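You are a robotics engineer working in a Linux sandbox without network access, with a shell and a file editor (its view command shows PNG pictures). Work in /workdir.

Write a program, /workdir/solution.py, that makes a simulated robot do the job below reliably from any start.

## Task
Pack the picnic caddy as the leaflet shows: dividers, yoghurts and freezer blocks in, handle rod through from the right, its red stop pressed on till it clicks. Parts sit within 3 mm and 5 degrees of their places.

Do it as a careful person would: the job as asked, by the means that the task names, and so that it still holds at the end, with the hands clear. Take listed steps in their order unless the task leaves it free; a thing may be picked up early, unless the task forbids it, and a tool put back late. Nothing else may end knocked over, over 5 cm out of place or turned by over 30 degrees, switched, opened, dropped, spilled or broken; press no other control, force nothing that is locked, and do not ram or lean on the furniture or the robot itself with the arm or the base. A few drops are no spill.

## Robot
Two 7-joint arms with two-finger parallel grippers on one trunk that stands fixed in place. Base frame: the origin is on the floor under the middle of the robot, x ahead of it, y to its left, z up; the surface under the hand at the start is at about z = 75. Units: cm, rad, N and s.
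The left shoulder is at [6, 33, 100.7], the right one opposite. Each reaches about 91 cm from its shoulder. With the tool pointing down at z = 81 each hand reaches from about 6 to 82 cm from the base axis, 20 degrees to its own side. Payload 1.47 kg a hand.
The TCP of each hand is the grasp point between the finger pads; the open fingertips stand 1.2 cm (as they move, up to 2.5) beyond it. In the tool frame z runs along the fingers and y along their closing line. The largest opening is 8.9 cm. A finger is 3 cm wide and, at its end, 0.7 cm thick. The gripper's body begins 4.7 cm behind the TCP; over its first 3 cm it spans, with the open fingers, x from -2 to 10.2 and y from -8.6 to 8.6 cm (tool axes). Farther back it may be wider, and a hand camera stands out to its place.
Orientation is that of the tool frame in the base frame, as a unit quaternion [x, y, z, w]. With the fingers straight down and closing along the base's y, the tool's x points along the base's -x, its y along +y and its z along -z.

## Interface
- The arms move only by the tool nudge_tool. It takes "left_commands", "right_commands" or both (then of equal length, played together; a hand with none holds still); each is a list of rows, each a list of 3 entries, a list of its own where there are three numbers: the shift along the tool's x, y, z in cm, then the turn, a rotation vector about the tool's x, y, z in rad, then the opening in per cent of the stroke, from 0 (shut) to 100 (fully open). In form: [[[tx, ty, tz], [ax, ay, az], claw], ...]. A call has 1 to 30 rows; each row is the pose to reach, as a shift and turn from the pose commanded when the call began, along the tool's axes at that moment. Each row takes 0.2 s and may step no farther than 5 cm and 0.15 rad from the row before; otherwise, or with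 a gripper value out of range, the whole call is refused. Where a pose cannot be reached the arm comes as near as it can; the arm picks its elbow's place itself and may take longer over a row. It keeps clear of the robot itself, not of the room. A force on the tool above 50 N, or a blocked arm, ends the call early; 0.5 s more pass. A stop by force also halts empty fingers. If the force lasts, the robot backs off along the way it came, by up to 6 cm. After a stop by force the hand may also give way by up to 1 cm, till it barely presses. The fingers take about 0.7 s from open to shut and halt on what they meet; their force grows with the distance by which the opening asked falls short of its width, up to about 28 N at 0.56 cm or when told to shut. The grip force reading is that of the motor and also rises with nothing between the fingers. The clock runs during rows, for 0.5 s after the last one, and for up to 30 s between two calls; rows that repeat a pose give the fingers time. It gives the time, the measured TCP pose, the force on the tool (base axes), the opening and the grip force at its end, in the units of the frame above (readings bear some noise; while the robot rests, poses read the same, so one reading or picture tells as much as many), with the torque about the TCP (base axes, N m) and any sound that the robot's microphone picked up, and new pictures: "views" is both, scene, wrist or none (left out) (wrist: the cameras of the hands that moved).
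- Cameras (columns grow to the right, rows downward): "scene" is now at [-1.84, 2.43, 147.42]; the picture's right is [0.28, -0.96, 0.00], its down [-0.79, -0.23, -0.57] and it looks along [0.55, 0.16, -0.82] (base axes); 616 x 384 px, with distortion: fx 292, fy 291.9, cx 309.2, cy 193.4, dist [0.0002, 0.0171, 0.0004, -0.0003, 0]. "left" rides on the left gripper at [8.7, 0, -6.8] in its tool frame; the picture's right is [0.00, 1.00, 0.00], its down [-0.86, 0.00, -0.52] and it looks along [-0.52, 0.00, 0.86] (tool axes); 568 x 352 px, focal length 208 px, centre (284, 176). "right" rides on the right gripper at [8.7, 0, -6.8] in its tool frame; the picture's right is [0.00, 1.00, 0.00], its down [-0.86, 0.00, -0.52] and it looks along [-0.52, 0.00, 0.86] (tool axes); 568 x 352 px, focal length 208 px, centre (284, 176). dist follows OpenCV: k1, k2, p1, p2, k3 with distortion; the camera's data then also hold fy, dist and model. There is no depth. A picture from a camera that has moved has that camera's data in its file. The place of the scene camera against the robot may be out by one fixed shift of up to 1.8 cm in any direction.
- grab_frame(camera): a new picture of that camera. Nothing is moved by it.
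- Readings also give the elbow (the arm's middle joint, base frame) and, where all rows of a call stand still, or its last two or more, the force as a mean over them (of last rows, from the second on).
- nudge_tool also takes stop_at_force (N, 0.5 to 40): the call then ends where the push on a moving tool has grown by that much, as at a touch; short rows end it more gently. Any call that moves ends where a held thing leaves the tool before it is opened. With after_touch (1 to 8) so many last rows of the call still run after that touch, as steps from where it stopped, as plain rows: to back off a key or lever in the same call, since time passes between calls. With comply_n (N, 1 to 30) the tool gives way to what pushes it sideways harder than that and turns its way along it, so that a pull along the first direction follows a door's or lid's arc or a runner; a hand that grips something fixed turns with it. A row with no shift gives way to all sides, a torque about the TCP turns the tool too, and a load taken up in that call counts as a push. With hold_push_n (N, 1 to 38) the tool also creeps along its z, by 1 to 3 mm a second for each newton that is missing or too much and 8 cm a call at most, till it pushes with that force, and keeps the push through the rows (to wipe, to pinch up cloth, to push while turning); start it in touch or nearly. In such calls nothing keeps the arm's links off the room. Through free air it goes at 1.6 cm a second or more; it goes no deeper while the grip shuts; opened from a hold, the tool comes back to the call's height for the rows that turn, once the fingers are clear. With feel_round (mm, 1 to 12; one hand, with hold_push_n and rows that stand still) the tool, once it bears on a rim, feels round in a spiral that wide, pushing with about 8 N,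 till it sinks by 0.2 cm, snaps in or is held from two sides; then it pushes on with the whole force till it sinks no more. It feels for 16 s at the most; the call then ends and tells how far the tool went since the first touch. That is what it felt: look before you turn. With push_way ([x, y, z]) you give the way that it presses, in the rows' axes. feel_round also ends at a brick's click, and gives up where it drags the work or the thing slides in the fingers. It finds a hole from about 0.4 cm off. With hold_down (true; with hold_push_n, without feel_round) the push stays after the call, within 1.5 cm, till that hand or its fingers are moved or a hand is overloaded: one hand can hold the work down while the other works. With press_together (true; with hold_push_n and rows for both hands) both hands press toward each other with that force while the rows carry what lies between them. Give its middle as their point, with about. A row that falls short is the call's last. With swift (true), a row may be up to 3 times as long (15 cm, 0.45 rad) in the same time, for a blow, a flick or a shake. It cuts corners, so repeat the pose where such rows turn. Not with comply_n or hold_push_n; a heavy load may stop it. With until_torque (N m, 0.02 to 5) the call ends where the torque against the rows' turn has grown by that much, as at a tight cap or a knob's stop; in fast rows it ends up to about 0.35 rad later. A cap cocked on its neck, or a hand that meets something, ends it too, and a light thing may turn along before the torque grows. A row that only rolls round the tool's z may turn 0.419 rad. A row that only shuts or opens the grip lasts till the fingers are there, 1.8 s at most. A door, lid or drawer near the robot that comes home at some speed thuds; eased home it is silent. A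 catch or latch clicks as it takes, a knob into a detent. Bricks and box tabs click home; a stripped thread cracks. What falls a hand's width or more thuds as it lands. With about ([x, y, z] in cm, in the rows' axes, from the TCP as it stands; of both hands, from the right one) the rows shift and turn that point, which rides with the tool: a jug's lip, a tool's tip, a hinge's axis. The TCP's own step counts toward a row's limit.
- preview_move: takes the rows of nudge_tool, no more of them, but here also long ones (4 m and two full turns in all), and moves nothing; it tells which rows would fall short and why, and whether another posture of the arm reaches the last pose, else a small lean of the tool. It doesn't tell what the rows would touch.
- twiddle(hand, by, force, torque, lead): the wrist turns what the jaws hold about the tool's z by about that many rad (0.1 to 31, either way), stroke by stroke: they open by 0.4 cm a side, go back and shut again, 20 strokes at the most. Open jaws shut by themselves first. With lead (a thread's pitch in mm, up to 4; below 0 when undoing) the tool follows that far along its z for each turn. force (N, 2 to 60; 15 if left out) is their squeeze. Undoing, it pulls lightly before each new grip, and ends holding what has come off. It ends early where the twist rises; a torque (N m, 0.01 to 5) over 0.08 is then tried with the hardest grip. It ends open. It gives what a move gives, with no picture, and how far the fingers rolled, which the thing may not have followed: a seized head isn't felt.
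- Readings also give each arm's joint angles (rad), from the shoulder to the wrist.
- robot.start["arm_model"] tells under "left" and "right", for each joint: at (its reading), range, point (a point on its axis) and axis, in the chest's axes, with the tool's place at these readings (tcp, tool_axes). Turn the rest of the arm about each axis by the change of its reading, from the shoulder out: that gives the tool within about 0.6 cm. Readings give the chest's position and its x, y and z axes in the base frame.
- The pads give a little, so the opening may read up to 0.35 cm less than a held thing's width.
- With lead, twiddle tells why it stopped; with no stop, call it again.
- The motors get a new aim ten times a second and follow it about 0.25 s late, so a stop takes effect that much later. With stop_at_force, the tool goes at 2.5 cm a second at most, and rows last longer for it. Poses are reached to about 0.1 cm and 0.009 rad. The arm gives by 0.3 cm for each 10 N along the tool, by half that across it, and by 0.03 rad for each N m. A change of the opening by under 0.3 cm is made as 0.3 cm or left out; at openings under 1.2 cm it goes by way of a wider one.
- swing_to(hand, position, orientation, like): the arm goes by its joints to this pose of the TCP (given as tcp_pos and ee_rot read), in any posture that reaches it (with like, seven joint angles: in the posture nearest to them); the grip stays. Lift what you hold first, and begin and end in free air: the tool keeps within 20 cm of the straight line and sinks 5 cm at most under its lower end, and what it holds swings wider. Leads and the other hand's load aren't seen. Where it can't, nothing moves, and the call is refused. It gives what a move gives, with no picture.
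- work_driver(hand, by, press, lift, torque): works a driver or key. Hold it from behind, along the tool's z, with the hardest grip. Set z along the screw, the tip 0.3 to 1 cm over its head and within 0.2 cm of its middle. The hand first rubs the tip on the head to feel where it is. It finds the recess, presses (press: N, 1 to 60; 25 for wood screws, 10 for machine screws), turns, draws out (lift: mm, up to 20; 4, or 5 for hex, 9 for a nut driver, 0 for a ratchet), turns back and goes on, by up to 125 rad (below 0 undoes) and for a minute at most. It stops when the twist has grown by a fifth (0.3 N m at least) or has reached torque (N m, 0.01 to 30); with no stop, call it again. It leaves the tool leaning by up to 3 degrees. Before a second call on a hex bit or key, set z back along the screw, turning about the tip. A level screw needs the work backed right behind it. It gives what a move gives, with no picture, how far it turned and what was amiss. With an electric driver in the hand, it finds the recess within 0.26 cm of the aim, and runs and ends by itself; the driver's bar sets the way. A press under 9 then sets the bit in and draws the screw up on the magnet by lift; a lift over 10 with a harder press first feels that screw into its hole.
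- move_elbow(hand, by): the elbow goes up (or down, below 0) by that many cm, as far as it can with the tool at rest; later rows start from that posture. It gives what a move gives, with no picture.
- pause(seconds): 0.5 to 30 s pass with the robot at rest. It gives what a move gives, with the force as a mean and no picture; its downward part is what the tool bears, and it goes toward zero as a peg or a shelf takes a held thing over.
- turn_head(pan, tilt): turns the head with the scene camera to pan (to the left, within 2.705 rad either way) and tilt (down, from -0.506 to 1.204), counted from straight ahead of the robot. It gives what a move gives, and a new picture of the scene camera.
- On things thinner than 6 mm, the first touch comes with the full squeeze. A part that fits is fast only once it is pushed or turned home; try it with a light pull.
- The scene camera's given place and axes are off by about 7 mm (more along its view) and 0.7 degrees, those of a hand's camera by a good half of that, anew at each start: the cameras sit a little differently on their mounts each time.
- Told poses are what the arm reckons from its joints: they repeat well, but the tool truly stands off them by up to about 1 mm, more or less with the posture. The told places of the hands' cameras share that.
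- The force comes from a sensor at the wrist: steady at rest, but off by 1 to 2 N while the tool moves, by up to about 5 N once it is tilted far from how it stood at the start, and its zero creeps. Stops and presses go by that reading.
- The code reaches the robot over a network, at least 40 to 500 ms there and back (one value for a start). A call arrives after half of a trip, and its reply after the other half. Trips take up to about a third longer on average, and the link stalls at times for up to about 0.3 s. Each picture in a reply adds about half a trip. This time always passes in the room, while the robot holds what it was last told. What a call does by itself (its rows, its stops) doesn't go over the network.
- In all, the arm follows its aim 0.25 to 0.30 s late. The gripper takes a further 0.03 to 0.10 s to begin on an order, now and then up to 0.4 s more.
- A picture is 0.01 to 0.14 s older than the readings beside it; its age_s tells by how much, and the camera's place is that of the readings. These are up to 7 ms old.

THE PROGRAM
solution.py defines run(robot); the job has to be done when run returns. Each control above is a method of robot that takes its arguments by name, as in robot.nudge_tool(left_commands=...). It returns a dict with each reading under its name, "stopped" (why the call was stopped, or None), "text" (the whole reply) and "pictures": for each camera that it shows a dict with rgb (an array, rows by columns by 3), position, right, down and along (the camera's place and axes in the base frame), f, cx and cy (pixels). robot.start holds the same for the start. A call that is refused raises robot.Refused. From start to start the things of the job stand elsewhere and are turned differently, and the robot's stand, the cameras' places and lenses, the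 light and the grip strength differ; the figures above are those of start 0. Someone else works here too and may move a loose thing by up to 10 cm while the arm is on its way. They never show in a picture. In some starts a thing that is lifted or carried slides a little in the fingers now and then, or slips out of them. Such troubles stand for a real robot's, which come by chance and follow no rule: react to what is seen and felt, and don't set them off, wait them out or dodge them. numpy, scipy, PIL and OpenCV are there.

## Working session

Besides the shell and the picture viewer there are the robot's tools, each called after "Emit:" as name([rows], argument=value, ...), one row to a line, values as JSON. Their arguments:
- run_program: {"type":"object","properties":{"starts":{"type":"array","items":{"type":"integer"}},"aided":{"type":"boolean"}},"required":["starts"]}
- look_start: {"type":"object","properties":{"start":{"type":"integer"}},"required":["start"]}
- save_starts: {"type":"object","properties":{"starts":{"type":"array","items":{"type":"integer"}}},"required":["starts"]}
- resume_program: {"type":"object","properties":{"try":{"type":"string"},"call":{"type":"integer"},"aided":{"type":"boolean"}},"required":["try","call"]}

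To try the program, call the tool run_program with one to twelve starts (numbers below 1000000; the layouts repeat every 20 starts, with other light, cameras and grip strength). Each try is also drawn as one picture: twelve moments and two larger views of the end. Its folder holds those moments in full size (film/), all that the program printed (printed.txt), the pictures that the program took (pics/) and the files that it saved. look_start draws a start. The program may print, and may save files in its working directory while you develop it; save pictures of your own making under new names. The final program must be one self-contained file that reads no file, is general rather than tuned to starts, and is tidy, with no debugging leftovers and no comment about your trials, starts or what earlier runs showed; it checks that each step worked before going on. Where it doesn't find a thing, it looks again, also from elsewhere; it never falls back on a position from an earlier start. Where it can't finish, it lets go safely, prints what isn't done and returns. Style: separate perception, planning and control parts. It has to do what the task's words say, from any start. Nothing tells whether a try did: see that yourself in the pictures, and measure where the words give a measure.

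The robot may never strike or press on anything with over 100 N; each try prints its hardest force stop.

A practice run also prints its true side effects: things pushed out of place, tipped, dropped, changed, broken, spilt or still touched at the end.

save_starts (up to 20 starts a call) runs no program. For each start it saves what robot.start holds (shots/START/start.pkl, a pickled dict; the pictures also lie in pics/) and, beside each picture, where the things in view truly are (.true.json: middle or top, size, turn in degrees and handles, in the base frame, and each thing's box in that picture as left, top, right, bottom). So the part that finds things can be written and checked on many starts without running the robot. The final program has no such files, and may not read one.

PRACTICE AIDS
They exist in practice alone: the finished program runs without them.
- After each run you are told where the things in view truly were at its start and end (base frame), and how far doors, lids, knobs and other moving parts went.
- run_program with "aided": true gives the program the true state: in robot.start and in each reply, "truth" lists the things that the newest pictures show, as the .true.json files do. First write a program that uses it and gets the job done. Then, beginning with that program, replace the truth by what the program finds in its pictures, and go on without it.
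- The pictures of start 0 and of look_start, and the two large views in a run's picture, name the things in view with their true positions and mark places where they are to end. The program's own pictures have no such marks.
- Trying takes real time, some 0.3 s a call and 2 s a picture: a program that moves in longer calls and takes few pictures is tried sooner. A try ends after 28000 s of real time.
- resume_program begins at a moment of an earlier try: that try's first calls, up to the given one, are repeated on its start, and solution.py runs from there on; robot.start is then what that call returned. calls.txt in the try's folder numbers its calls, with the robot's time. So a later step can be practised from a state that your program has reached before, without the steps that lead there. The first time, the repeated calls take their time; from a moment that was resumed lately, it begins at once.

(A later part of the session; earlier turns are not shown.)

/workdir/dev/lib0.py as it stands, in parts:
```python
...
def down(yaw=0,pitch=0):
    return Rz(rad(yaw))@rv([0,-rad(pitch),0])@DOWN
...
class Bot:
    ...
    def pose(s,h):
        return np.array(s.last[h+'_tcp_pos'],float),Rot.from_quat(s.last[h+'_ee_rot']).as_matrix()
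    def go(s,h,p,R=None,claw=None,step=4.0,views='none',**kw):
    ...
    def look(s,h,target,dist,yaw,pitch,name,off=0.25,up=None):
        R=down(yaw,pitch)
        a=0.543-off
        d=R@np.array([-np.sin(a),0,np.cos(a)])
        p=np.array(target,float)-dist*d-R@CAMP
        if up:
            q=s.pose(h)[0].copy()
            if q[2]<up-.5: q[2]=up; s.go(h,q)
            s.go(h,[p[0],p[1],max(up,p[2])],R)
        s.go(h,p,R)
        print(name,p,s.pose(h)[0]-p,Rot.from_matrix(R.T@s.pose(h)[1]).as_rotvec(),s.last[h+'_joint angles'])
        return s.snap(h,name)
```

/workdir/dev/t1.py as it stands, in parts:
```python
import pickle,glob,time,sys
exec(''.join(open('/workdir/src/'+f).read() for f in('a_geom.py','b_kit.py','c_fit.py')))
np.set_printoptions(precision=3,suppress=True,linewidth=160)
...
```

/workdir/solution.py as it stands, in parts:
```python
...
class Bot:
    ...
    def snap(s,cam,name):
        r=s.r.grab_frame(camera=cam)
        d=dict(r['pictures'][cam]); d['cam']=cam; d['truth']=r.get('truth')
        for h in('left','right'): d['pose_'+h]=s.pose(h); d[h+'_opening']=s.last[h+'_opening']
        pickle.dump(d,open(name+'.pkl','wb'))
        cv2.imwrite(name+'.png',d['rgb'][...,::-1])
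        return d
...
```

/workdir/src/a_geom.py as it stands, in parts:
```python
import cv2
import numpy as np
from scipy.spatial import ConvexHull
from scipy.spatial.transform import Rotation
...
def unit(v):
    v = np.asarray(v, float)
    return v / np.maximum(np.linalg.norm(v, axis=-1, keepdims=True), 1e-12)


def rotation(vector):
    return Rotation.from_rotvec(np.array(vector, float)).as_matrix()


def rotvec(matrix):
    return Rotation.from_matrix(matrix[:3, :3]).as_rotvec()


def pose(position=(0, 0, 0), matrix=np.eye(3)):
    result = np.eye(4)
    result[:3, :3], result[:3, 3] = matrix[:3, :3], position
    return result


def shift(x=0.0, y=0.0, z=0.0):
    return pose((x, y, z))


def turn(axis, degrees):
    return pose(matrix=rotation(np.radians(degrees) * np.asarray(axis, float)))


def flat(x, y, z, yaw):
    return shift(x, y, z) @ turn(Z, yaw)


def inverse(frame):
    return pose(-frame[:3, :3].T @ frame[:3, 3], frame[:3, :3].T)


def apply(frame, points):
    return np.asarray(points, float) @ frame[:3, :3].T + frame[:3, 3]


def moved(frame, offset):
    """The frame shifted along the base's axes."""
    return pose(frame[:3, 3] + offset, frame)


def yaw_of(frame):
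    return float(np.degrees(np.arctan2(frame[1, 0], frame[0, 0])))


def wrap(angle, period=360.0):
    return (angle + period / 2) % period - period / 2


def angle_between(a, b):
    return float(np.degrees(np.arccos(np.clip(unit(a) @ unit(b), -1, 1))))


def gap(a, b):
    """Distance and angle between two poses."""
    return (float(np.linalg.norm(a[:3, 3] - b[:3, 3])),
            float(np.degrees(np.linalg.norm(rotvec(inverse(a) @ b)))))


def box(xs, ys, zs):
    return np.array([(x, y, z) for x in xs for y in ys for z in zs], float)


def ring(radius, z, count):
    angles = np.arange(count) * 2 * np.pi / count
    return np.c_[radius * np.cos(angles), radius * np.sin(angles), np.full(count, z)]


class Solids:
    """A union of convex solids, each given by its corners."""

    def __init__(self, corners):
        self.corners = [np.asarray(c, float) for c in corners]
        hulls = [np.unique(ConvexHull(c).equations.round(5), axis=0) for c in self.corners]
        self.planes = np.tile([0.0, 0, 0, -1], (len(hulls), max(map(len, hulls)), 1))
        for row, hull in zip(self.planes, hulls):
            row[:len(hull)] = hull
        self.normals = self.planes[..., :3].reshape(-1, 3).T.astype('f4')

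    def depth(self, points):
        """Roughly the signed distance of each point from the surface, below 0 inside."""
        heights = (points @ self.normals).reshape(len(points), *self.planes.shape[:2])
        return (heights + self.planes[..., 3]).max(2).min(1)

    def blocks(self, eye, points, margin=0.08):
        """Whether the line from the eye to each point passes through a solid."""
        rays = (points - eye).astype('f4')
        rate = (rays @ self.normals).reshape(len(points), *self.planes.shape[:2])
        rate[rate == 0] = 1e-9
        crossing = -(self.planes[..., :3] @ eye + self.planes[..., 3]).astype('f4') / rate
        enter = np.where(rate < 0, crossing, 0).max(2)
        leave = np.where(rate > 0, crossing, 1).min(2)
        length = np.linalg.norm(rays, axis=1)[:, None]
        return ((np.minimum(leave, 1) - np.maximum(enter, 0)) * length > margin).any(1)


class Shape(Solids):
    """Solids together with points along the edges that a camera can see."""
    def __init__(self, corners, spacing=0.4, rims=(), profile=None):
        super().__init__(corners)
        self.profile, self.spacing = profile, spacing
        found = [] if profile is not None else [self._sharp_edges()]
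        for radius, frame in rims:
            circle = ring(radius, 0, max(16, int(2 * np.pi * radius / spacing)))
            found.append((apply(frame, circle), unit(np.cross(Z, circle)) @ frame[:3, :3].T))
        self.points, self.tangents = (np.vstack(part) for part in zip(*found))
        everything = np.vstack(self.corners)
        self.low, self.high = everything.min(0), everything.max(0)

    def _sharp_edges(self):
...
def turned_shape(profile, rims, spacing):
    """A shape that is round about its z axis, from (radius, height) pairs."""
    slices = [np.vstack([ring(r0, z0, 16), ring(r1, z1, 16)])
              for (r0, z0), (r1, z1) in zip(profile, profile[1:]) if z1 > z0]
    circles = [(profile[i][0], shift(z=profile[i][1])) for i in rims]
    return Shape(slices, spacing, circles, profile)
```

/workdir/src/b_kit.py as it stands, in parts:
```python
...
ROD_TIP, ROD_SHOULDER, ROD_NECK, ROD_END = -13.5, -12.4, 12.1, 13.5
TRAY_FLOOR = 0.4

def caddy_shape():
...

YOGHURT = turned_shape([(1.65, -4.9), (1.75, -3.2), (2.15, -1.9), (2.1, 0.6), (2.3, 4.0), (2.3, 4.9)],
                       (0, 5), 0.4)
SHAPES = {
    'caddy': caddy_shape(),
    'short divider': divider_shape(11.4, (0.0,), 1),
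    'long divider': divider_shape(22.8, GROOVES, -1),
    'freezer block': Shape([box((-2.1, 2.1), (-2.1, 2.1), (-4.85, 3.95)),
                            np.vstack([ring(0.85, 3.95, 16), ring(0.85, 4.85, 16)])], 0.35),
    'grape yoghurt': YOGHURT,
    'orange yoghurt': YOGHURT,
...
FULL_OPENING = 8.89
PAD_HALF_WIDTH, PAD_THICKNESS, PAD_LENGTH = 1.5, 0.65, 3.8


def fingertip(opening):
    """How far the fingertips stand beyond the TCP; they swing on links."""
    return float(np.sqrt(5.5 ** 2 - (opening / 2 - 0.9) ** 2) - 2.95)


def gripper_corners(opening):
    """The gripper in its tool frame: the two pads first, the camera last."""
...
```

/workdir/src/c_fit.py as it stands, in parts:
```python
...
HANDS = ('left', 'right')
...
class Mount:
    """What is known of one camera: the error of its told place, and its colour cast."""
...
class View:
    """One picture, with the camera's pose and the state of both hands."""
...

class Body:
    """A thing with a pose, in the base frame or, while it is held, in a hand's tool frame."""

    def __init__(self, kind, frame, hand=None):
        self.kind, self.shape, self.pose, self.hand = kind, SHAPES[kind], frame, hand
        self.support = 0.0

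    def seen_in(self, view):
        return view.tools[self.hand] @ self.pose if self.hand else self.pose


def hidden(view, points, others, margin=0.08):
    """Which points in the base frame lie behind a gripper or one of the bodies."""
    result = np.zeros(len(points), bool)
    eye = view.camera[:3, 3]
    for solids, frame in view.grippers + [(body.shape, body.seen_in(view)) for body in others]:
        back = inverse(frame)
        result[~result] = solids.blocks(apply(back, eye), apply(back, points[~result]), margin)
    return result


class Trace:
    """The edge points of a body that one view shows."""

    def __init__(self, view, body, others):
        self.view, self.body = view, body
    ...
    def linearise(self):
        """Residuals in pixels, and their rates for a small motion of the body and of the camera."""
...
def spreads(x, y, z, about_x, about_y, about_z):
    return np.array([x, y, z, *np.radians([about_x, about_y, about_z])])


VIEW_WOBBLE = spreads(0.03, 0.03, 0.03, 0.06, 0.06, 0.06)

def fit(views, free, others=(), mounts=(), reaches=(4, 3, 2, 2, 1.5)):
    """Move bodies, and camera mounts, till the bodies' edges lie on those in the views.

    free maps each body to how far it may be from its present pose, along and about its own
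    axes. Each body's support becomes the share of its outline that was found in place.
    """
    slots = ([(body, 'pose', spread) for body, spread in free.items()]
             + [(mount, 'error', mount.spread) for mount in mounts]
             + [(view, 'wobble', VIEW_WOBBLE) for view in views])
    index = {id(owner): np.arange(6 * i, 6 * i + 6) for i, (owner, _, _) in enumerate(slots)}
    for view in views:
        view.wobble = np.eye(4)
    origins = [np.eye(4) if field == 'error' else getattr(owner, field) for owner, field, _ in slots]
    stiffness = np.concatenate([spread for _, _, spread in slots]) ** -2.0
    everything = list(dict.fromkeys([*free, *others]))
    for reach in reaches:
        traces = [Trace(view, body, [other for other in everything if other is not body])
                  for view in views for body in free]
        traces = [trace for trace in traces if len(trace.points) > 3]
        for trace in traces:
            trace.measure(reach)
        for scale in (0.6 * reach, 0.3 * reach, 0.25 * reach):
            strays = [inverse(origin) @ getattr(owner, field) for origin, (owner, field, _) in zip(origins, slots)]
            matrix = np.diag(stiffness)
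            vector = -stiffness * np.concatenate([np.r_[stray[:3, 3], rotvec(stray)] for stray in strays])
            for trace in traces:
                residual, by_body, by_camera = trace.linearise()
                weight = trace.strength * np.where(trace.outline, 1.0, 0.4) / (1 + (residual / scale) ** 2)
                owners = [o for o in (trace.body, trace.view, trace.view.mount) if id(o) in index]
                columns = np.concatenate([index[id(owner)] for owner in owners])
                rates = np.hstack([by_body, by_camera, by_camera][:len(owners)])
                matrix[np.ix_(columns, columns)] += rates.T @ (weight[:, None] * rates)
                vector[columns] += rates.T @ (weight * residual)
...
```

```bash
cd /workdir; python - <<'E'
import re
p='src/a_geom.py'; s=open(p).read()
s=s.replace("""        everything = np.vstack(self.corners)
        self.low, self.high = everything.min(0), everything.max(0)
""","""        self.skeleton = np.vstack([self.points, *self.corners])
        self.low, self.high = self.skeleton.min(0), self.skeleton.max(0)
""")
s=s.replace("""class Solids:
""","""def blunt_box(xs, ys, zs, chamfer):
    inner = [np.array(span) + [chamfer, -chamfer] for span in (xs, ys, zs)]
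    return np.vstack([box(xs, *inner[1:]), box(inner[0], ys, inner[2]), box(*inner[:2], zs)])


class Solids:
""",1)
open(p,'w').write(s)
p='src/b_kit.py'; s=open(p).read()
s=s.replace("""YOGHURT = turned_shape([(1.65, -4.9), (1.75, -3.2), (2.15, -1.9), (2.1, 0.6), (2.3, 4.0), (2.3, 4.9)],
                       (0, 5), 0.4)
""","""def tray_shape():
    outline = [(15 - 1.2 * (1 - c), 10.5 - 1.2 * (1 - s)) for c, s, _ in ring(1, 0, 12)[:4]]
    floor = [(i * x, j * y, z) for x, y in outline for i in (-1, 1) for j in (-1, 1) for z in (0, TRAY_FLOOR)]
    rims = [box((-14, 14), (s * 10.1, s * 10.5), (0, TRAY_RIM)) for s in (-1, 1)]
    rims += [box((s * 14.6, s * 15), (-9.5, 9.5), (0, TRAY_RIM)) for s in (-1, 1)]
    return Shape([floor] + rims, 1.0)


YOGHURT = turned_shape([(1.66, -4.9), (1.66, -3.65), (2.19, -1.75), (2.12, -0.2), (2.33, 4.0), (2.33, 4.9)],
                       (0, 5), 0.4)
""")
s=s.replace("""    'freezer block': Shape([box((-2.1, 2.1), (-2.1, 2.1), (-4.85, 3.95)),
                            np.vstack([ring(0.85, 3.95, 16), ring(0.85, 4.85, 16)])], 0.35),
""","""    'freezer block': Shape([blunt_box((-2.17, 2.17), (-2.17, 2.17), (-4.85, 3.97), 0.24),
                            np.vstack([ring(0.88, 3.9, 12), ring(0.88, 4.85, 12)])], 0.45),
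""")
s=s.replace("    'caddy': caddy_shape(),\n","    'caddy': caddy_shape(),\n    'tray': tray_shape(),\n")
s=s.replace("TRAY_FLOOR = 0.4","TABLE_TOP, TRAY_FLOOR, TRAY_RIM = 75.0, 0.4, 1.2")
open(p,'w').write(s)

p='src/c_fit.py'; s=open(p).read()
a=s.index('class Body:'); b=s.index('def hidden')
s=s[:a]+'''class Body:
    """A thing with a pose: in the base frame, a hand's tool frame or another body's frame."""

    def __init__(self, kind, frame, carrier=None):
        self.kind, self.shape, self.pose, self.carrier = kind, SHAPES[kind], frame, carrier
        self.support = 0.0

    def at(self, tools=None):
        """The pose in the base frame, with the hands at these poses."""
        if self.carrier in HANDS:
            return tools[self.carrier] @ self.pose
        return self.carrier.at(tools) @ self.pose if self.carrier else self.pose

    def stiffness(self, spread):
        """Inverse covariance in the body's axes, of a spread in its carrier's axes.

        A held body turns about the pads, any other about its own origin.
        """
        pivot = PAD_MIDDLE if self.carrier in HANDS else self.pose[:3, 3]
        axes, lever = self.pose[:3, :3], pivot - self.pose[:3, 3]
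        rates = np.block([[axes, np.cross(axes.T, lever).T], [np.zeros((3, 3)), axes]]) / spread[:, None]
        return rates.T @ rates


'''+s[b:]
s=s.replace("body.seen_in(view)","body.at(view.tools)")
s=s.replace("""    free maps each body to how far it may be from its present pose, along and about its own
    axes. Each""","""    free maps each body to how far it may be from its present pose, along and about its
    carrier's axes. Each""")
s=s.replace("""    slots = ([(body, 'pose', spread) for body, spread in free.items()]
             + [(mount, 'error', mount.spread) for mount in mounts]
             + [(view, 'wobble', VIEW_WOBBLE) for view in views])""","""    slots = ([(body, 'pose', body.stiffness(spread)) for body, spread in free.items()]
             + [(mount, 'error', np.diag(mount.spread ** -2)) for mount in mounts]
             + [(view, 'wobble', np.diag(VIEW_WOBBLE ** -2)) for view in views])""")
s=s.replace("stiffness = np.concatenate([spread for _, _, spread in slots]) ** -2.0","stiffness = block_diag(*[block for _, _, block in slots])")
s=s.replace("matrix = np.diag(stiffness)","matrix = stiffness.copy()").replace("vector = -stiffness * np","vector = -stiffness @ np")
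s=s.replace("VIEW_WOBBLE = spreads(0.03, 0.03, 0.03, 0.06, 0.06, 0.06)","VIEW_WOBBLE = spreads(0.05, 0.05, 0.05, 0.1, 0.1, 0.1)")
open(p,'w').write(s)
p='src/a_geom.py'; s=open(p).read()
s=s.replace("from scipy.spatial import ConvexHull","from scipy.linalg import block_diag\nfrom scipy.spatial import ConvexHull")
s=s.replace("import cv2\n","from functools import lru_cache\n\nimport cv2\n",1)
open(p,'w').write(s)
p='src/b_kit.py'; s=open(p).read()
s=s.replace("PAD_HALF_WIDTH, PAD_THICKNESS, PAD_LENGTH = 1.5, 0.65, 3.8","PAD_HALF_WIDTH, PAD_THICKNESS, PAD_LENGTH = 1.5, 0.65, 3.8\nPAD_MIDDLE = 1.6 * Z\nCAMERA_PLACE = np.array([8.7, 0, -6.8])")
s+='''

@lru_cache(None)
def gripper_shape(opening):
    """The gripper with the wrist behind it."""
    return Shape(gripper_corners(opening) + [box((-4.5, 4.5), (-4.5, 4.5), (-16, -28))], 0.5)
'''
open(p,'w').write(s)
E
cat > src/e_plan.py <<'E'


# ======================================================================================
# Planning: reach, clearance and paths
# ======================================================================================

SHOULDERS = {'left': np.array([6, 33, 100.7]), 'right': np.array([6, -33, 100.7])}
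SIDES = {'left': 1, 'right': -1}
OTHER = {'left': 'right', 'right': 'left'}
UPPER_ARM, FOREARM, FOREARM_BEND, WRIST_OFFSET, WRIST_LENGTH = 29.8, 35.1, 0.222, 7.6, 24.7
TOOL_DOWN = pose(matrix=np.diag([-1.0, 1, -1]))


def pointing(position, yaw, pitch=0.0):
    """A tool pose that points down; its camera looks toward yaw, raised by pitch."""
    return shift(*position) @ turn(Z, yaw) @ turn(Y, -pitch) @ TOOL_DOWN


def lean_and_yaw(tool):
    lean = unit(np.cross(-Z, tool[:3, 2])) * np.radians(angle_between(-Z, tool[:3, 2]))
    return lean, yaw_of(rotation(-lean) @ (tool @ TOOL_DOWN)[:3, :3])


def posture(hand, tool):
    """The distance from shoulder to wrist and the last joint's angle, with the elbow on top."""
    along = tool[:3, 2]
    wrist = flange = tool[:3, 3] - WRIST_LENGTH * along - SHOULDERS[hand]
    for _ in range(4):
        stretch, normal = np.linalg.norm(wrist), unit(np.cross(Z, wrist))
        cosine = (stretch ** 2 + FOREARM ** 2 - UPPER_ARM ** 2) / (2 * stretch * FOREARM)
        forearm = rotation(normal * (np.arccos(np.clip(cosine, -1, 1)) + FOREARM_BEND)) @ unit(wrist)
        hinge = np.cross(forearm, along)
        hinge = unit(np.sign(hinge @ normal) * hinge + 0.3 * (normal - (normal @ along) * along))
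        wrist = flange - WRIST_OFFSET * np.cross(along, hinge)
    roll = np.degrees(np.arctan2(hinge @ tool[:3, 0], -hinge @ tool[:3, 1]))
    return float(np.linalg.norm(wrist)), float(SIDES[hand] * roll)


def strain(hand, tool):
    """0 where the arm holds this pose with ease, 1 at the limit of what it should be asked."""
    stretch, roll = posture(hand, tool)
    return max(0.0, (stretch - 58) / 5.3, (24 - stretch) / 10, (abs(roll) - 130) / 35)


def extent(hand, tools, opening, bodies):
    """Points in the tool frame of a gripper and of whatever it holds."""
    held = [apply(inverse(tools[hand]) @ body.at(tools), body.shape.skeleton)
            for body in bodies if holder(body) == hand]
    return np.vstack([gripper_shape(round(opening, 1)).skeleton, *held])


def holder(body):
    return holder(body.carrier) if isinstance(body.carrier, Body) else body.carrier


def clearance(shape, frame, obstacles, limit=1.5):
    """The gap between a shape at a pose and some resting bodies, counted up to a limit."""
    least = limit
    for body in obstacles:
        relative = inverse(body.at()) @ frame
        for a, b, transform in ((shape, body.shape, relative), (body.shape, shape, inverse(relative))):
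            points = apply(transform, a.skeleton)
            points = points[((points > b.low - limit) & (points < b.high + limit)).all(1)]
            if len(points):
                least = min(least, float(b.depth(points).min()))
    return least


def room_for(tool, opening, obstacles, rises=(0, 1.5, 3.5, 6)):
    """The gripper's least gap from the obstacles and the table, on its way down to a pose."""
    shape = gripper_shape(round(opening, 1))
    above_table = apply(tool, shape.skeleton)[:, 2].min() - TABLE_TOP
    return min(above_table + 0.3, *(clearance(shape, moved(tool, rise * Z), obstacles) for rise in rises))


class Skyline:
    """The height that a hand and its load have to keep over each spot of the table."""

    CELL, CORNER, SIZE = 0.5, np.array([-20.0, -110.0]), (280, 440)
    SIDEWAYS, ABOVE = 2.0, 1.3

    def __init__(self, bodies, back):
        heights = np.full(self.SIZE, TABLE_TOP + 1.0, 'f4')
        for depth, height in BEHIND_THE_TRAYS:
            heights[self.cells([back + depth, 0])[0]:] = TABLE_TOP + height
        solids = [apply(body.at(), corners) for body in bodies if not holder(body) for corners in body.shape.corners]
        layer = np.zeros_like(heights)
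        for corners in sorted(solids, key=lambda corners: corners[:, 2].max()):
            outline = cv2.convexHull(self.cells(corners)[:, ::-1].astype(np.int32))
            cv2.fillConvexPoly(layer, outline, float(corners[:, 2].max()))
        width = 2 * round(self.SIDEWAYS / self.CELL) + 1
        disc = cv2.getStructuringElement(cv2.MORPH_ELLIPSE, (width, width))
        self.heights = cv2.dilate(np.maximum(heights, layer), disc) + self.ABOVE

    def cells(self, points):
        cells = np.round((np.asarray(points)[..., :2] - self.CORNER) / self.CELL).astype(int)
        return np.clip(cells, 0, np.array(self.SIZE) - 1)

    def lack(self, points):
        """By how much the points would have to rise to be clear."""
        return float((self.heights[tuple(self.cells(points).T)] - points[:, 2]).max())


BEHIND_THE_TRAYS = ((4.0, 10.5), (12.0, 18.0), (15.5, 28.0))


def line(start, goal, step, turning=None):
    """Poses from one to another; turning is roughly the change of yaw, if it isn't the least."""
    (lean0, yaw0), (lean1, yaw1) = lean_and_yaw(start), lean_and_yaw(goal)
    sweep = wrap(yaw1 - yaw0) if turning is None else turning + wrap(yaw1 - yaw0 - turning)
    way = goal[:3, 3] - start[:3, 3]
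    count = max(np.linalg.norm(way) / step, (np.radians(abs(sweep)) + np.linalg.norm(lean1 - lean0)) / 0.135)
    return [pose(start[:3, 3] + t * way, rotation(lean0 + t * (lean1 - lean0))) @ turn(Z, yaw0 + t * sweep) @ TOOL_DOWN
            for t in np.linspace(0, 1, max(1, int(np.ceil(count))) + 1)[1:]]


def flight(start, goal, turning, points, skyline, step=4.0):
    """Poses from start to goal: straight up, across above the skyline, and straight down."""
    across = [start] + line(start, goal, 2.0, turning)
    heights = np.array([frame[2, 3] + max(0.0, skyline.lack(apply(frame, points))) for frame in across])
    for _ in heights:
        heights[1:-1] = np.maximum(heights[1:-1], np.maximum(heights[2:], heights[:-2]) - 2.0)
    heights = np.minimum(np.maximum.accumulate(heights), np.maximum.accumulate(heights[::-1])[::-1])
    across = [moved(frame, (height - frame[2, 3]) * Z) for frame, height in zip(across, heights)]
    corners = [across[0], across[0], *across[1:], across[-1], goal]
    poses = [start]
    for corner in corners:
        poses += line(poses[-1], corner, step)
    return thinned(poses, step)


def thinned(poses, step):
    """Drop poses that the rows can skip; a repeated pose stays, as a rest at a corner."""
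    result = [poses[0]]
    for here, after in zip(poses[1:], poses[2:]):
        distance, angle = gap(result[-1], after)
        if distance > step + 0.2 or angle > 7.8 or min(gap(here, after)[0], gap(here, result[-1])[0]) < 1e-6:
            result.append(here)
    return result[1:] + [poses[-1]]


def outlooks(eye, target):
    """Tool poses whose camera sits at the eye and has the target below the fingers."""
    bearing = np.degrees(np.arctan2(*(target - eye)[1::-1]))
    ahead = np.array([-np.sin(0.42), 0, np.cos(0.42)])
    for twist in (0, 20, -20, 40, -40, 60, -60):
        tool = pointing((0, 0, 0), bearing + twist, angle_between(-Z, target - eye) - np.degrees(0.42))
        swing = unit(np.cross(tool[:3, :3] @ ahead, target - eye))
        tool = turn(swing, max(0.0, angle_between(tool[:3, :3] @ ahead, target - eye) - 15)) @ tool
        yield abs(twist) / 100, moved(tool, eye - apply(tool, CAMERA_PLACE))
E
cat > src/f_arms.py <<'E'


# ======================================================================================
# Control: the arms
# ======================================================================================

class Trouble(Exception):
    """A step did not work out."""


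class Arms:
    """Moves the hands to poses in the base frame and keeps the latest readings."""

    def __init__(self, robot):
        self.robot, self.state = robot, robot.start
        self.asked = self.openings
        self.clicked = False

    @property
    def tools(self):
        return {hand: pose(self.state[f'{hand}_tcp_pos'], Rotation.from_quat(self.state[f'{hand}_ee_rot']).as_matrix())
                for hand in HANDS}

    @property
    def openings(self):
        return {hand: float(self.state[f'{hand}_opening']) for hand in HANDS}

    def note(self, reply):
        self.state = reply
        self.clicked |= 'click' in str(reply.get('sound', ''))
        return reply['stopped']

    def send(self, hand, steps, **options):
        """One call, with poses relative to the commanded one; tells why it was stopped, if so."""
        claw = float(np.clip(100 * self.asked[hand] / FULL_OPENING, 0, 100))
        rows = [[step[:3, 3].tolist(), rotvec(step).tolist(), claw] for step in steps]
        return self.note(self.robot.nudge_tool(**{f'{hand}_commands': rows}, **options))

    def follow(self, hand, poses, **options):
        origin = self.tools[hand]
        while poses:
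            count = 1
            while count < min(30, len(poses)) and gap(origin, poses[count])[1] < 165:
                count += 1
            stopped = self.send(hand, [inverse(origin) @ frame for frame in poses[:count]], **options)
            if stopped:
                return stopped
            origin, poses = poses[count - 1], poses[count:]
        return None

    def go(self, hand, goal, step=2.0):
        """Move in a straight line through free air."""
        self.arrive(hand, goal, self.follow(hand, line(self.tools[hand], goal, step) + [goal]))

    def arrive(self, hand, goal, stopped):
        distance, angle = gap(self.tools[hand], goal)
        if stopped or distance > 1.0 or angle > 4:
            raise Trouble(f'the {hand} hand fell short by {distance:.1f} cm ({stopped or "out of reach"})')

    def feel(self, hand, goal, force, step=0.15):
        """Move in a straight line till the push has grown by the force; tells whether it did."""
        return bool(self.follow(hand, line(self.tools[hand], goal, step), stop_at_force=force))

    def grip(self, hand, opening):
        """Ask for an opening; gives the one that the fingers came to."""
        self.asked[hand] = opening
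        self.send(hand, [np.eye(4)] * 2)
        return self.openings[hand]

    def load(self, hand):
        """Force and torque on the tool at rest, in the base's axes."""
        self.note(self.robot.pause(seconds=0.5))
        return np.array(self.state[f'{hand}_mean force']), np.array(self.state[f'{hand}_torque'])

    def turning(self, hand, goal):
        """Roughly the change of yaw toward a pose that keeps the last joint within its range."""
        return SIDES[hand] * (posture(hand, goal)[1] - np.degrees(self.state[f'{hand}_joint angles'][6]))

    def raise_elbow(self, hand):
        if self.state[f'{hand}_elbow'][2] < SHOULDERS[hand][2] + 17 and posture(hand, self.tools[hand])[0] < 55:
            self.note(self.robot.move_elbow(hand=hand, by=20))
E
cat > dev/t5.py <<'E'
import glob,pickle,time
exec(''.join(open('/workdir/src/'+f).read() for f in('a_geom.py','b_kit.py','c_fit.py','e_plan.py')))
np.set_printoptions(precision=3,suppress=True,linewidth=160)
for s in (0,4,14,16):
    st=pickle.load(open(f'/workdir/shots/{s}/start.pkl','rb'))
    for h in HANDS:
        T=pose(st[h+'_tcp_pos'],Rotation.from_quat(st[h+'_ee_rot']).as_matrix())
        m=st['arm_model'][h]
        print(h,posture(h,T),np.linalg.norm(np.subtract(m['point'][4],m['point'][0])),np.degrees(st[h+'_joint angles'][6]),st[h+'_elbow'])
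for p,q,j in (([35.09,14.87,80.18],[0.737,-0.676,-0.001,0.0],-0.838),([44.8,15.4,80.17],[0.706,0.708,-0.004,-0.001],1.862)):
    print(posture('left',pose(p,Rotation.from_quat(q).as_matrix())),np.degrees(j))
print(posture('right',pointing([45,-25,108],0)),posture('right',pointing([45,-25,108],-90)),np.degrees(-2.88))
for z,r in((86,71),(98,68.7),(104.5,66)): print(posture('left',pointing([6+r,33,z],90)))
t=time.time(); g=gripper_shape(2.5); print(len(g.skeleton),time.time()-t,{k:len(v.skeleton) for k,v in SHAPES.items()})
c=Body('caddy',flat(50,10,75,-90))
t=time.time(); print(room_for(c.pose@pointing((5.68,0,6.1),90),1.2,[c]),time.time()-t)
t=time.time(); sk=Skyline([c],55); P=flight(pointing((40,40,80),90),pointing((40,-20,85),200),110,g.skeleton,sk); print(time.time()-t)
for p in P: print(p[:3,3],round(lean_and_yaw(p)[1]))
E
cd dev; python t5.py; grep -h "^[lrkdy][0-9] " ../runs/005_start14/printed.txt | head -30
```

```text
left (42.808773383293875, -172.38874123418643) 43.610176564650594 -139.97358935046012 [3.3, 51.9, 123.62]
right (53.73769135862107, -145.26633699125443) 53.71572116243065 -145.07291372712444 [11.27, -29.51, 129.8]
left (41.68740922770703, 126.31295222682685) 41.68910769013892 123.30051751215316 [6.0, 30.0, 130.3]
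right (44.441933217187554, -145.33179878990128) 44.44217253915474 -139.91629357094703 [4.58, -38.0, 129.99]
left (46.14024992835343, -153.24318456203488) 46.208269822619414 -145.70316730176836 [8.3, 36.8, 130.08]
right (43.25219739564093, -164.04674577324127) 43.790970530464385 -139.17144843727695 [6.3, -48.1, 126.31]
left (39.93883685922399, -160.17546820413025) 40.57414570881314 -136.0774763435705 [8.59, 47.2, 126.81]
right (46.30771264261001, -150.81671455146983) 46.27225194433485 -150.4014212218411 [7.69, -32.3, 130.4]
(27.05296296593067, -53.09091559974636) -48.013863231962986
(35.37210989071663, 114.03067167151572) 106.6847414533593
(45.405029580248154, -168.40782458970895) (45.405029580248154, -78.40782458970895) -165.0118449976771
(64.18379857876907, -90.00000000000001)
(64.94004927623631, -90.00000000000001)
(64.98315166256558, -90.00000000000001)
872 0.020908594131469727 {'caddy': 1288, 'tray': 492, 'short divider': 284, 'long divider': 524, 'freezer block': 394, 'grape yoghurt': 222, 'orange yoghurt': 222, 'rod': 302, 'stop': 163}
0.3260000000000005 0.02414703369140625
0.014603137969970703
[40. 40. 80.] 90
[40. 40. 80.] 90
[40.    36.129 80.323] 97
[40.    34.194 80.484] 101
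[40.    32.258 82.38 ] 104
[40.    30.323 83.119] 108
[40.    28.387 85.119] 111
[40.    26.452 87.119] 115
[40.    24.516 89.119] 118
[40.    22.581 91.119] 122
[40.    18.71  91.119] 129
[40.    14.839 91.119] 136
[40.    10.968 91.119] 143
[40.     7.097 91.119] 150
[40.     3.226 91.119] 157
[40.    -0.645 91.119] 165
[40.    -2.581 91.119] 168
[40.    -4.516 89.119] 172
[40.    -6.452 87.119] 175
[40.    -8.387 85.119] 179
[ 40.    -12.258  85.   ] -174
[ 40.    -16.129  85.   ] -167
[ 40. -20.  85.] -160
[ 40. -20.  85.] -160
[ 40. -20.  85.] -160
r0 [ 39.835   7.1   101.021] [-0.145  0.11  -0.061] [0.    0.    0.002] [1.6, 0.223, -0.81, 1.719, 0.169, 1.271, -2.386]
r1 [ 39.818   7.069 101.021] [ 0.072 -0.029  0.019] [ 0.     0.    -0.002] [1.695, 0.251, -0.93, 1.716, 0.209, 1.279, -1.377]
r2 [ 39.782   7.069 101.021] [-0.072  0.101 -0.011] [-0.001  0.002 -0.004] [1.84, 0.316, -1.114, 1.714, 0.293, 1.295, -0.386]
r3 [ 35.941   7.1   100.681] [ 0.009  0.05  -0.001] [-0.002 -0.004 -0.004] [2.463, 0.319, -1.613, 1.943, 0.211, 1.108, 0.777]
r4 [ 41.695   3.818 100.693] [ 0.025 -0.018 -0.013] [ 0.004  0.001 -0.001] [1.969, 0.403, -1.442, 1.808, 0.592, 1.321, 1.424]
r5 [ 34.134   7.1   100.28 ] [-0.004 -0.07  -0.05 ] [-0.002  0.001  0.   ] [2.519, -0.307, -1.339, 2.023, -0.597, 1.152, -1.728]
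y4 [39.8   -9.245 97.873] [0.03  0.015 0.047] [0.002 0.003 0.001] [1.223, -0.515, -0.782, 2.519, 0.274, 0.737, 1.852]
y0 [ 38.2   -12.088  91.28 ] [ 0.    -0.072 -0.03 ] [-0.001 -0.001  0.002] [1.71, 0.014, -0.958, 2.19, -0.321, 1.267, -0.672]
y1 [ 20.701 -20.     88.371] [-0.041  0.02  -0.021] [ 0.002 -0.008 -0.001] [2.189, -1.888, -0.682, 3.164, -1.169, 2.133, 1.99]
y2 [ 38.112 -35.5    91.28 ] [-0.002 -0.01   0.01 ] [-0.004  0.001 -0.001] [1.88, -1.709, -1.11, 2.107, -1.023, 2.292, 1.084]
y3 [ 41.579 -35.5    93.618] [0.051 0.17  2.052] [ 0.008  0.006 -0.008] [1.829, -1.747, -0.908, 2.283, -1.241, 2.192, -2.135]
l0 [ 39.835   7.1   101.021] [0.065 0.05  0.089] [0. 0. 0.] [1.223, -0.199, -0.529, 2.094, -0.106, 1.22, -2.402]
l1 [ 39.818   7.131 101.021] [0.022 0.119 0.019] [ 0.003  0.006 -0.004] [1.171, -0.201, -0.483, 2.105, -0.093, 1.211, -1.361]
l2 [ 39.782   7.131 101.021] [-0.042 -0.001  0.049] [0.    0.004 0.004] [1.044, -0.188, -0.361, 2.105, -0.07, 1.211, -0.337]
l3 [ 35.941   7.1   100.681] [-0.071  0.02  -0.031] [ 0.     0.002 -0.   ] [0.93, -0.377, -0.134, 2.332, -0.201, 1.068, 0.887]
l4 [ 39.782   7.069 101.021] [-0.012  0.031  0.009] [0.002 0.004 0.002] [0.761, -0.171, -0.098, 2.098, -0.021, 1.216, 1.717]
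l5 [ 34.134   7.1   100.28 ] [-0.044 -0.04  -0.05 ] [0.004 0.001 0.001] [1.379, -0.511, -0.456, 2.414, -0.489, 1.084, -1.977]
k0 [49.579  7.1   89.218] [-0.029  0.06  -0.048] [-0.004 -0.002  0.002] [1.309, 0.293, -0.827, 2.009, 0.26, 0.948, -2.793]
k1 [46.385  7.1   88.493] [-0.015 -0.12  -0.003] [ 0.006 -0.001  0.001] [1.562, -0.007, -0.948, 2.398, -0.435, 0.494, -2.169]
k2 [38.368  7.1   88.261] [0.032 0.03  0.049] [-0.002  0.002 -0.002] [1.733, -0.131, -1.049, 2.37, -0.152, 0.845, -2.351]
k3 [39.8   17.888 98.88 ] [0.01  0.002 0.04 ] [-0.001 -0.001  0.002] [1.375, -0.199, -0.684, 2.138, -0.452, 1.478, -0.737]
k4 [39.8   19.214 95.441] [-0.07   0.006 -0.031] [ 0.001  0.001 -0.   ] [1.297, -0.449, -0.773, 2.375, -0.415, 1.178, -0.815]
k5 [39.8   -3.888 98.88 ] [-0.02  -0.042 -0.02 ] [ 0.002  0.003 -0.002] [1.0, -0.103, -0.272, 2.197, 0.417, 0.794, 2.039]
k6 [39.8   22.173 96.636] [-0.03   0.017  0.054] [ 0.004 -0.003 -0.001] [0.846, -0.597, -0.796, 2.555, 0.237, 0.963, 1.569]
d0 [40.244 37.7   89.08 ] [-0.094  0.05   0.05 ] [ 0.006 -0.007  0.001] [1.295, -0.483, -1.316, 2.33, -0.473, 1.276, 0.29]
d1 [38.92  30.1   87.195] [-0.12  -0.03  -0.015] [-0.002  0.004  0.002] [1.477, -1.52, -1.189, 2.695, -1.353, 1.604, -2.093]
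d2 [31.45  26.    82.793] [ 0.01  -0.03   0.027] [ 0.004 -0.004  0.   ] [1.625, -1.468, -1.326, 2.674, -1.147, 1.651, -1.96]
d3 [31.45  48.    82.793] [ 0.13  -0.09  -0.033] [0.    0.006 0.   ] [1.068, -1.58, -1.319, 2.559, -1.276, 1.873, -2.623]
```

```bash
cd /workdir; cat > src/g_job.py <<'E'


# ======================================================================================
# The job
# ======================================================================================

RESTING = spreads(0.6, 0.6, 0.04, 0.2, 0.2, 4)
HELD = spreads(0.6, 0.12, 0.6, 0.8, 8, 0.8)
WIDTHS = {'short divider': 0.5, 'long divider': 0.5, 'freezer block': 4.3, 'grape yoghurt': 4.65,
          'orange yoghurt': 4.65, 'rod': 1.35, 'stop': 2.3, 'caddy': 0.8}


def cell(column, row, height):
    return shift(5.68 * (column - 2.5), 2.84 * row, FLOOR_TOP + height / 2)


BACK, FRONT = 1, -1
LEAFLET = (
    [('short divider', flat(x, 0, FLOOR_TOP + DIVIDER_HEIGHT / 2, 90)) for x in GROOVES]
    + [('long divider', shift(z=FLOOR_TOP + DIVIDER_HEIGHT / 2))]
    + [('freezer block', cell(column, row, 9.7)) for column, row in ((2, BACK), (3, FRONT))]
    + [('grape yoghurt', cell(column, BACK, 9.8)) for column in (1, 3, 4)]
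    + [('orange yoghurt', cell(column, FRONT, 9.8)) for column in (1, 2, 4)]
)


def top_grips(kind):
    """Tool poses in the frame of an upright part that take it from above."""
    reach = fingertip(WIDTHS[kind])
    if 'divider' in kind:
        return [pointing((x, 0, DIVIDER_HEIGHT / 2 - 1.9 + reach), yaw)
                for x in ((0,) if kind == 'short divider' else (-2.84, 2.84)) for yaw in (0, 180)]
    if kind == 'freezer block':
        return [pointing((0, 0, 2.0 + reach), yaw) for yaw in range(0, 360, 90)]
    return [pointing((0, 0, 3.2 + reach), yaw) for yaw in range(0, 360, 45)]


class Job:
    def __init__(self, robot):
        self.robot, self.arms = robot, Arms(robot)
        self.mounts = {hand: Mount(spreads(0.4, 0.4, 0.5, 0.6, 0.6, 0.6)) for hand in HANDS}
        self.mounts['scene'] = Mount(spreads(1.2, 1.2, 1.2, 0.8, 0.8, 0.8))
        self.caddy, self.trays, self.parts = None, [], []

    @property
    def bodies(self):
        return [self.caddy, *self.trays, *self.parts]

    def obstacles(self, *apart_from):
        return [body for body in self.bodies if body not in apart_from and not holder(body)]

    def look(self, camera):
        picture = self.robot.grab_frame(camera=camera)['pictures'][camera]
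        return View(camera, picture, self.mounts[camera], self.arms.tools, self.arms.openings)

    def track(self, views, *bodies):
        fit(views, {body: HELD if body.carrier in HANDS else RESTING for body in bodies}, self.bodies,
            reaches=(8, 5, 3, 2, 1.5))

    def fly(self, hand, goal):
        arms = self.arms
        back = max(tray.pose[0, 3] for tray in self.trays) + 10.5
        points = extent(hand, arms.tools, arms.openings[hand], self.bodies)
        poses = flight(arms.tools[hand], goal, arms.turning(hand, goal), points, Skyline(self.bodies, back))
        arms.arrive(hand, goal, arms.follow(hand, poses))
        arms.raise_elbow(hand)

    def above(self, hand, goal):
        """The lowest pose over a goal that is clear of everything."""
        back = max(tray.pose[0, 3] for tray in self.trays) + 10.5
        points = extent(hand, self.arms.tools, self.arms.openings[hand], self.bodies)
        return moved(goal, max(0.0, Skyline(self.bodies, back).lack(apply(goal, points))) * Z)

    def park(self, hand):
        tray = self.trays[HANDS.index(hand)].pose[:3, 3]
        spot = np.array([np.clip(tray[0], 40, 48), tray[1] + SIDES[hand] * 8, 104])
        if np.linalg.norm(self.arms.tools[hand][:3, 3] - spot) > 3:
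            bearing = np.degrees(np.arctan2(*(spot - SHOULDERS[hand])[1::-1]))
            self.fly(hand, pointing(spot, bearing + SIDES[hand] * 120))

    def watch_from(self, hand, eye, target):
        cost, tool = min(((cost + strain(hand, tool), tool) for cost, tool in outlooks(eye, target)),
                         key=lambda option: option[0])
        self.fly(hand, tool)

    def calibrate(self):
        views = []
        for hand, spot in (('right', self.trays[1].pose[:3, 3]),
                           ('left', 0.65 * self.caddy.pose[:3, 3] + 0.35 * self.trays[0].pose[:3, 3])):
            spot = np.array([max(spot[0], 42), spot[1], 99])
            bearing = np.degrees(np.arctan2(*(spot - SHOULDERS[hand])[1::-1]))
            for roll, pitch in ((50, 12), (140, 0), (230, 12), (310, 0)):
                self.fly(hand, pointing(spot, bearing + SIDES[hand] * roll, pitch))
                views.append(self.look(hand))
            if hand == 'right':
                self.park(hand)
        fit(views, {body: RESTING for body in [self.caddy] + self.parts}, self.trays,
            [self.mounts[hand] for hand in HANDS], (8, 6, 4, 3, 2, 1.5))

    def pick(self, part, hand, grip):
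        arms, width = self.arms, WIDTHS[part.kind]
        arms.grip(hand, width + 1.7)
        self.fly(hand, moved(part.pose @ grip, 3.5 * Z))
        self.track([self.look(hand)], part)
        arms.go(hand, moved(part.pose @ grip, 2.5 * Z))
        if arms.feel(hand, part.pose @ grip, 8, 0.5):
            raise Trouble(f'the fingers met something on their way to the {part.kind}')
        held = arms.grip(hand, width - 0.3 if 'yoghurt' in part.kind else 0)
        if not width - 0.5 < held < width + 0.3:
            raise Trouble(f'the {part.kind} is not between the fingers')
        part.pose, part.carrier = inverse(arms.tools[hand]) @ part.pose, hand
        arms.go(hand, moved(arms.tools[hand], 2.5 * Z), 0.8)

    def align(self, part, place, cameras, tolerance, tries=3):
        """Bring a held part to a pose in the caddy's frame, by eye."""
        hand, corners = part.carrier, box(*zip(part.shape.low, part.shape.high))
        for _ in range(tries):
            self.track([self.look(camera) for camera in cameras], self.caddy, part)
            error = apply(inverse(self.caddy.pose) @ part.at(self.arms.tools), corners) - apply(place, corners)
            print('  align', part.kind, (error.mean(0)).round(2), np.abs(error).max(0).round(2), round(part.support, 2), round(self.caddy.support, 2))
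            if np.abs(error[:, :2]).max() < tolerance:
                return
            self.arms.go(hand, self.holding(part, place), 1.0)

    def holding(self, part, place):
        return self.caddy.pose @ place @ inverse(part.pose)

    def let_go(self, part, gap_=0.5):
        hand = part.carrier
        part.pose, part.carrier = inverse(self.caddy.pose) @ part.at(self.arms.tools), self.caddy
        self.arms.grip(hand, max(1.25, WIDTHS[part.kind] + gap_))
        self.arms.go(hand, moved(self.arms.tools[hand], 3.5 * Z), 1.0)

    def choose(self, kind, place):
        options = []
        turns = (0, 180) if 'divider' in kind else (0,)
        width = WIDTHS[kind]
        for grip in top_grips(kind):
            for angle in turns:
                end = self.caddy.pose @ place @ turn(Z, angle) @ grip
                tight = room_for(end, max(1.25, width + 0.5), self.obstacles())
                for part in self.parts:
                    if part.kind == kind and part.carrier is None:
                        begin = part.pose @ grip
                        for hand in ('left',) if 'divider' in kind else HANDS:
                            cost = max(strain(hand, moved(begin, 5 * Z)), strain(hand, moved(end, 12 * Z)))
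                            options.append((cost, tight, part, hand, grip, place @ turn(Z, angle)))
        best = None
        for cost, tight, part, hand, grip, target in sorted(options, key=lambda o: o[0] - 2 * min(o[1], 0.6))[:12]:
            tight = min(tight, room_for(part.pose @ grip, width + 1.7, self.obstacles(part)))
            total = cost + (3 * cost if cost > 1 else 0) - 2 * min(tight, 0.6) + (10 if tight < 0.1 else 0)
            if best is None or total < best[0]:
                best = (total, cost, tight, part, hand, grip, target)
        print('choose', kind, best[4], round(best[1], 2), round(best[2], 2), best[3].pose[:3, 3].round(1), round(lean_and_yaw(best[3].pose @ best[5])[1]), round(lean_and_yaw(self.caddy.pose @ best[6] @ best[5])[1]))
        return best[3:]

    def put_divider(self, kind, place):
        arms = self.arms
        part, hand, grip, place = self.choose(kind, place)
        self.pick(part, hand, grip)
        x = place[0, 3] if kind == 'short divider' else 2.0
        self.watch_from('right', apply(self.caddy.pose, (x + 19, -19, 25)), apply(self.caddy.pose, (x, 0, 6)))
        rise = WALL_TOP - FLOOR_TOP
        hover = shift(z=rise + 0.35) @ place
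        if kind == 'long divider':
            askew = shift(z=rise + 1.2) @ place @ turn(Z, 18)
            self.fly(hand, self.above(hand, self.holding(part, askew)))
            self.track([self.look(camera) for camera in HANDS], self.caddy, part)
            print(arms.feel(hand, self.holding(part, askew), 6, 0.5))
            self.align(part, askew, HANDS, 0.15, 1)
            print(arms.feel(hand, self.holding(part, hover), 6, 0.5), arms.load(hand))
        else:
            self.fly(hand, self.holding(part, shift(z=1.5) @ hover))
            self.align(part, hover, HANDS, 0.0, 1)
        self.align(part, hover, HANDS, 0.07, 4)
        print(' free', arms.load(hand))
        for attempt in range(4):
            z0 = arms.tools[hand][2, 3]
            goal = moved(arms.tools[hand], (self.holding(part, place)[2, 3] - 0.3 - z0) * Z)
            hit = arms.feel(hand, goal, 5, 0.17)
            short = arms.tools[hand][2, 3] - self.holding(part, place)[2, 3]
            print(' down', hit, round(short, 2), arms.load(hand))
            self.track([self.look(camera) for camera in HANDS], self.caddy, part)
            now = inverse(place) @ inverse(self.caddy.pose) @ part.at(arms.tools)
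            print('  at', now[:3, 3].round(2), np.degrees(rotvec(now)).round(2))
            if short < 0.5:
                break
            arms.go(hand, self.holding(part, hover), 0.5)
            self.align(part, hover, HANDS, 0.05, 3)
        self.let_go(part)

    def put_item(self, kind, place):
        arms = self.arms
        part, hand, grip, place = self.choose(kind, place)
        self.park(OTHER[hand])
        self.pick(part, hand, grip)
        print(' held', arms.openings[hand], arms.state[f'{hand}_grip_force'], arms.load(hand))
        self.fly(hand, self.above(hand, self.holding(part, place)))
        rise = (arms.tools[hand] - self.holding(part, place))[2, 3]
        self.align(part, shift(z=rise) @ place, [hand], 0.1, 1)
        print(arms.feel(hand, self.holding(part, shift(z=1.0) @ place), 5, 0.5))
        self.align(part, shift(z=1.0) @ place, [hand], 0.08, 2)
        hit = arms.feel(hand, self.holding(part, shift(z=-0.4) @ place), 3, 0.1)
        print(' down', hit, (arms.tools[hand] - self.holding(part, place))[:3, 3].round(2), arms.load(hand))
        self.let_go(part)
        self.track([self.look(hand)], self.caddy, part)
        now = inverse(place) @ part.pose
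        print('  at', now[:3, 3].round(2), np.degrees(rotvec(now)).round(2), part.support)
E
cat > dev/hooks.py <<'E'


# ---- development hooks ----
import pickle, time
np.set_printoptions(precision=3, suppress=True, linewidth=200)
KINDS = {'picnic caddy': 'caddy', 'caddy tray': 'tray', 'short divider': 'short divider', 'long divider': 'long divider', 'freezer block': 'freezer block',
         'grape yoghurt': 'grape yoghurt', 'orange yoghurt': 'orange yoghurt', 'handle rod': 'rod', 'red end stop': 'stop'}
class Spy:
    def __init__(s, robot): s.r = robot; s.start = robot.start; s.Refused = robot.Refused; s.n = 0; s.truth = robot.start.get('truth'); s.clock = 0
    def __getattr__(s, name):
        def call(**kw):
            s.n += 1
            r = getattr(s.r, name)(**kw)
            if r.get('truth'): s.truth = r['truth']
            s.clock = r.get('clock', s.clock)
            extra = {k: v for k, v in r.items() if 'sound' in k}
            if extra or (r.get('stopped') and 'as much as was asked' not in r['stopped']): print('   !', s.n, name, extra, r.get('stopped'))
            return r
        return call
SPY = None
_look = Job.look
def look(self, camera):
    v = _look(self, camera); v.n = SPY.n
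    d = dict(cam=camera, rgb=cv2.imencode('.png', v.rgb)[1], told=v.told, focal=v.focal, centre=v.centre, tools=v.tools, openings=v.openings, truth=SPY.truth, error=v.mount.error,
             bodies=[(b.kind, b.at(v.tools), holder(b)) for b in self.bodies if b], clock=SPY.clock)
    pickle.dump(d, open('v%03d.pkl' % v.n, 'wb'))
    return v
Job.look = look
_fit = fit
def fit(views, free, *a, **k):
    tr = _fit(views, free, *a, **k)
    for v in views:
        if not hasattr(v, 'n'): continue
        s = 2
        im = cv2.resize(v.rgb[..., ::-1], None, fx=s, fy=s, interpolation=cv2.INTER_CUBIC).copy()
        for t in tr:
            if t.view is v:
                for p, e, st in zip(t.place()[1], t.linearise()[0], t.strength):
                    c = (0, 0, 0) if st < .15 else (0, 255, 0) if abs(e) < .5 else (0, 255, 255) if abs(e) < 1 else (0, 0, 255)
                    cv2.circle(im, tuple(np.round(((p + .5) * s - .5) * 8).astype(int)), 6, c, -1, cv2.LINE_AA, 3)
        cv2.imwrite('o%03d.jpg' % v.n, im if v.name == 'scene' else im[::-1, ::-1], [1, 90])
    return tr
def from_truth(job):
    T = {}
    for t in SPY.start.get('truth') or []: T[(t['name'], tuple(t['centre']))] = t
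    for cam in ('scene', 'left', 'right'):
        job.robot.grab_frame(camera=cam)
        for t in SPY.truth: T[(t['name'], tuple(t['centre']))] = t
    B = []
    for t in T.values():
        k = [v for n, v in KINDS.items() if n in t['name']]
        if k and k[0] != 'tray':
            c = list(t['centre'])
            if k[0] == 'caddy': c[2] = 75
            B.append(Body(k[0], flat(*c, t['yaw']) if k[0] != 'rod' else flat(*c, t['yaw'] - 15.5) @ turn(Y, 90)))
    job.caddy = [b for b in B if b.kind == 'caddy'][0]
    job.parts = [b for b in B if b.kind != 'caddy']
    return B
def trays_from_start(job, s):
    import json
    T = json.load(open(f'/workdir/shots/{s % 20}/pics/000_scene.true.json'))['things']
    L = [t for t in T if 'long div' in t['name']][0]; I = [t for t in T if 'sealed' in t['name'] or 'freezer' in t['name']]
    job.trays = [Body('tray', flat(*L['centre'][:2], 75, L['yaw']) @ shift(y=-8)), Body('tray', flat(*np.mean([t['centre'][:2] for t in I], 0), 75, I[0]['yaw']))]
E
cat > dev/build.py <<'E'
import sys,glob
parts=[open(f).read() for f in sorted(glob.glob('/workdir/src/*.py'))]
parts+=[open('/workdir/dev/'+f).read() for f in sys.argv[1:]]
s=''.join(parts); compile(s,'solution.py','exec'); open('/workdir/solution.py','w').write(s); print(len(s.splitlines()),'lines')
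E
cat > dev/r1.py <<'E'

def run(robot):
    global SPY
    robot = SPY = Spy(robot)
    job = Job(robot)
    from_truth(job)
    job.trays = [Body('tray', flat(32.9, 37.4, 75, -87)), Body('tray', flat(33.2, -23.9, 75, -92))]
    print(robot.preview_move(left_commands=[[[0, 0, 3], [0, 0, 0.1], 100], [[-60, 0, 3], [0, 0, 0.1], 100]]))
    job.calibrate()
    for h in HANDS: print(h, job.mounts[h].error[:3, 3], np.degrees(rotvec(job.mounts[h].error)))
    for b in job.bodies: print(b.kind, b.pose[:3, 3], round(yaw_of(b.pose), 1), round(b.support, 2))
    for kind, place in LEAFLET[:4]:
        print(SPY.n, SPY.clock)
        job.put_divider(kind, place)
E
python dev/build.py hooks.py r1.py
```

```text
1000 lines
```

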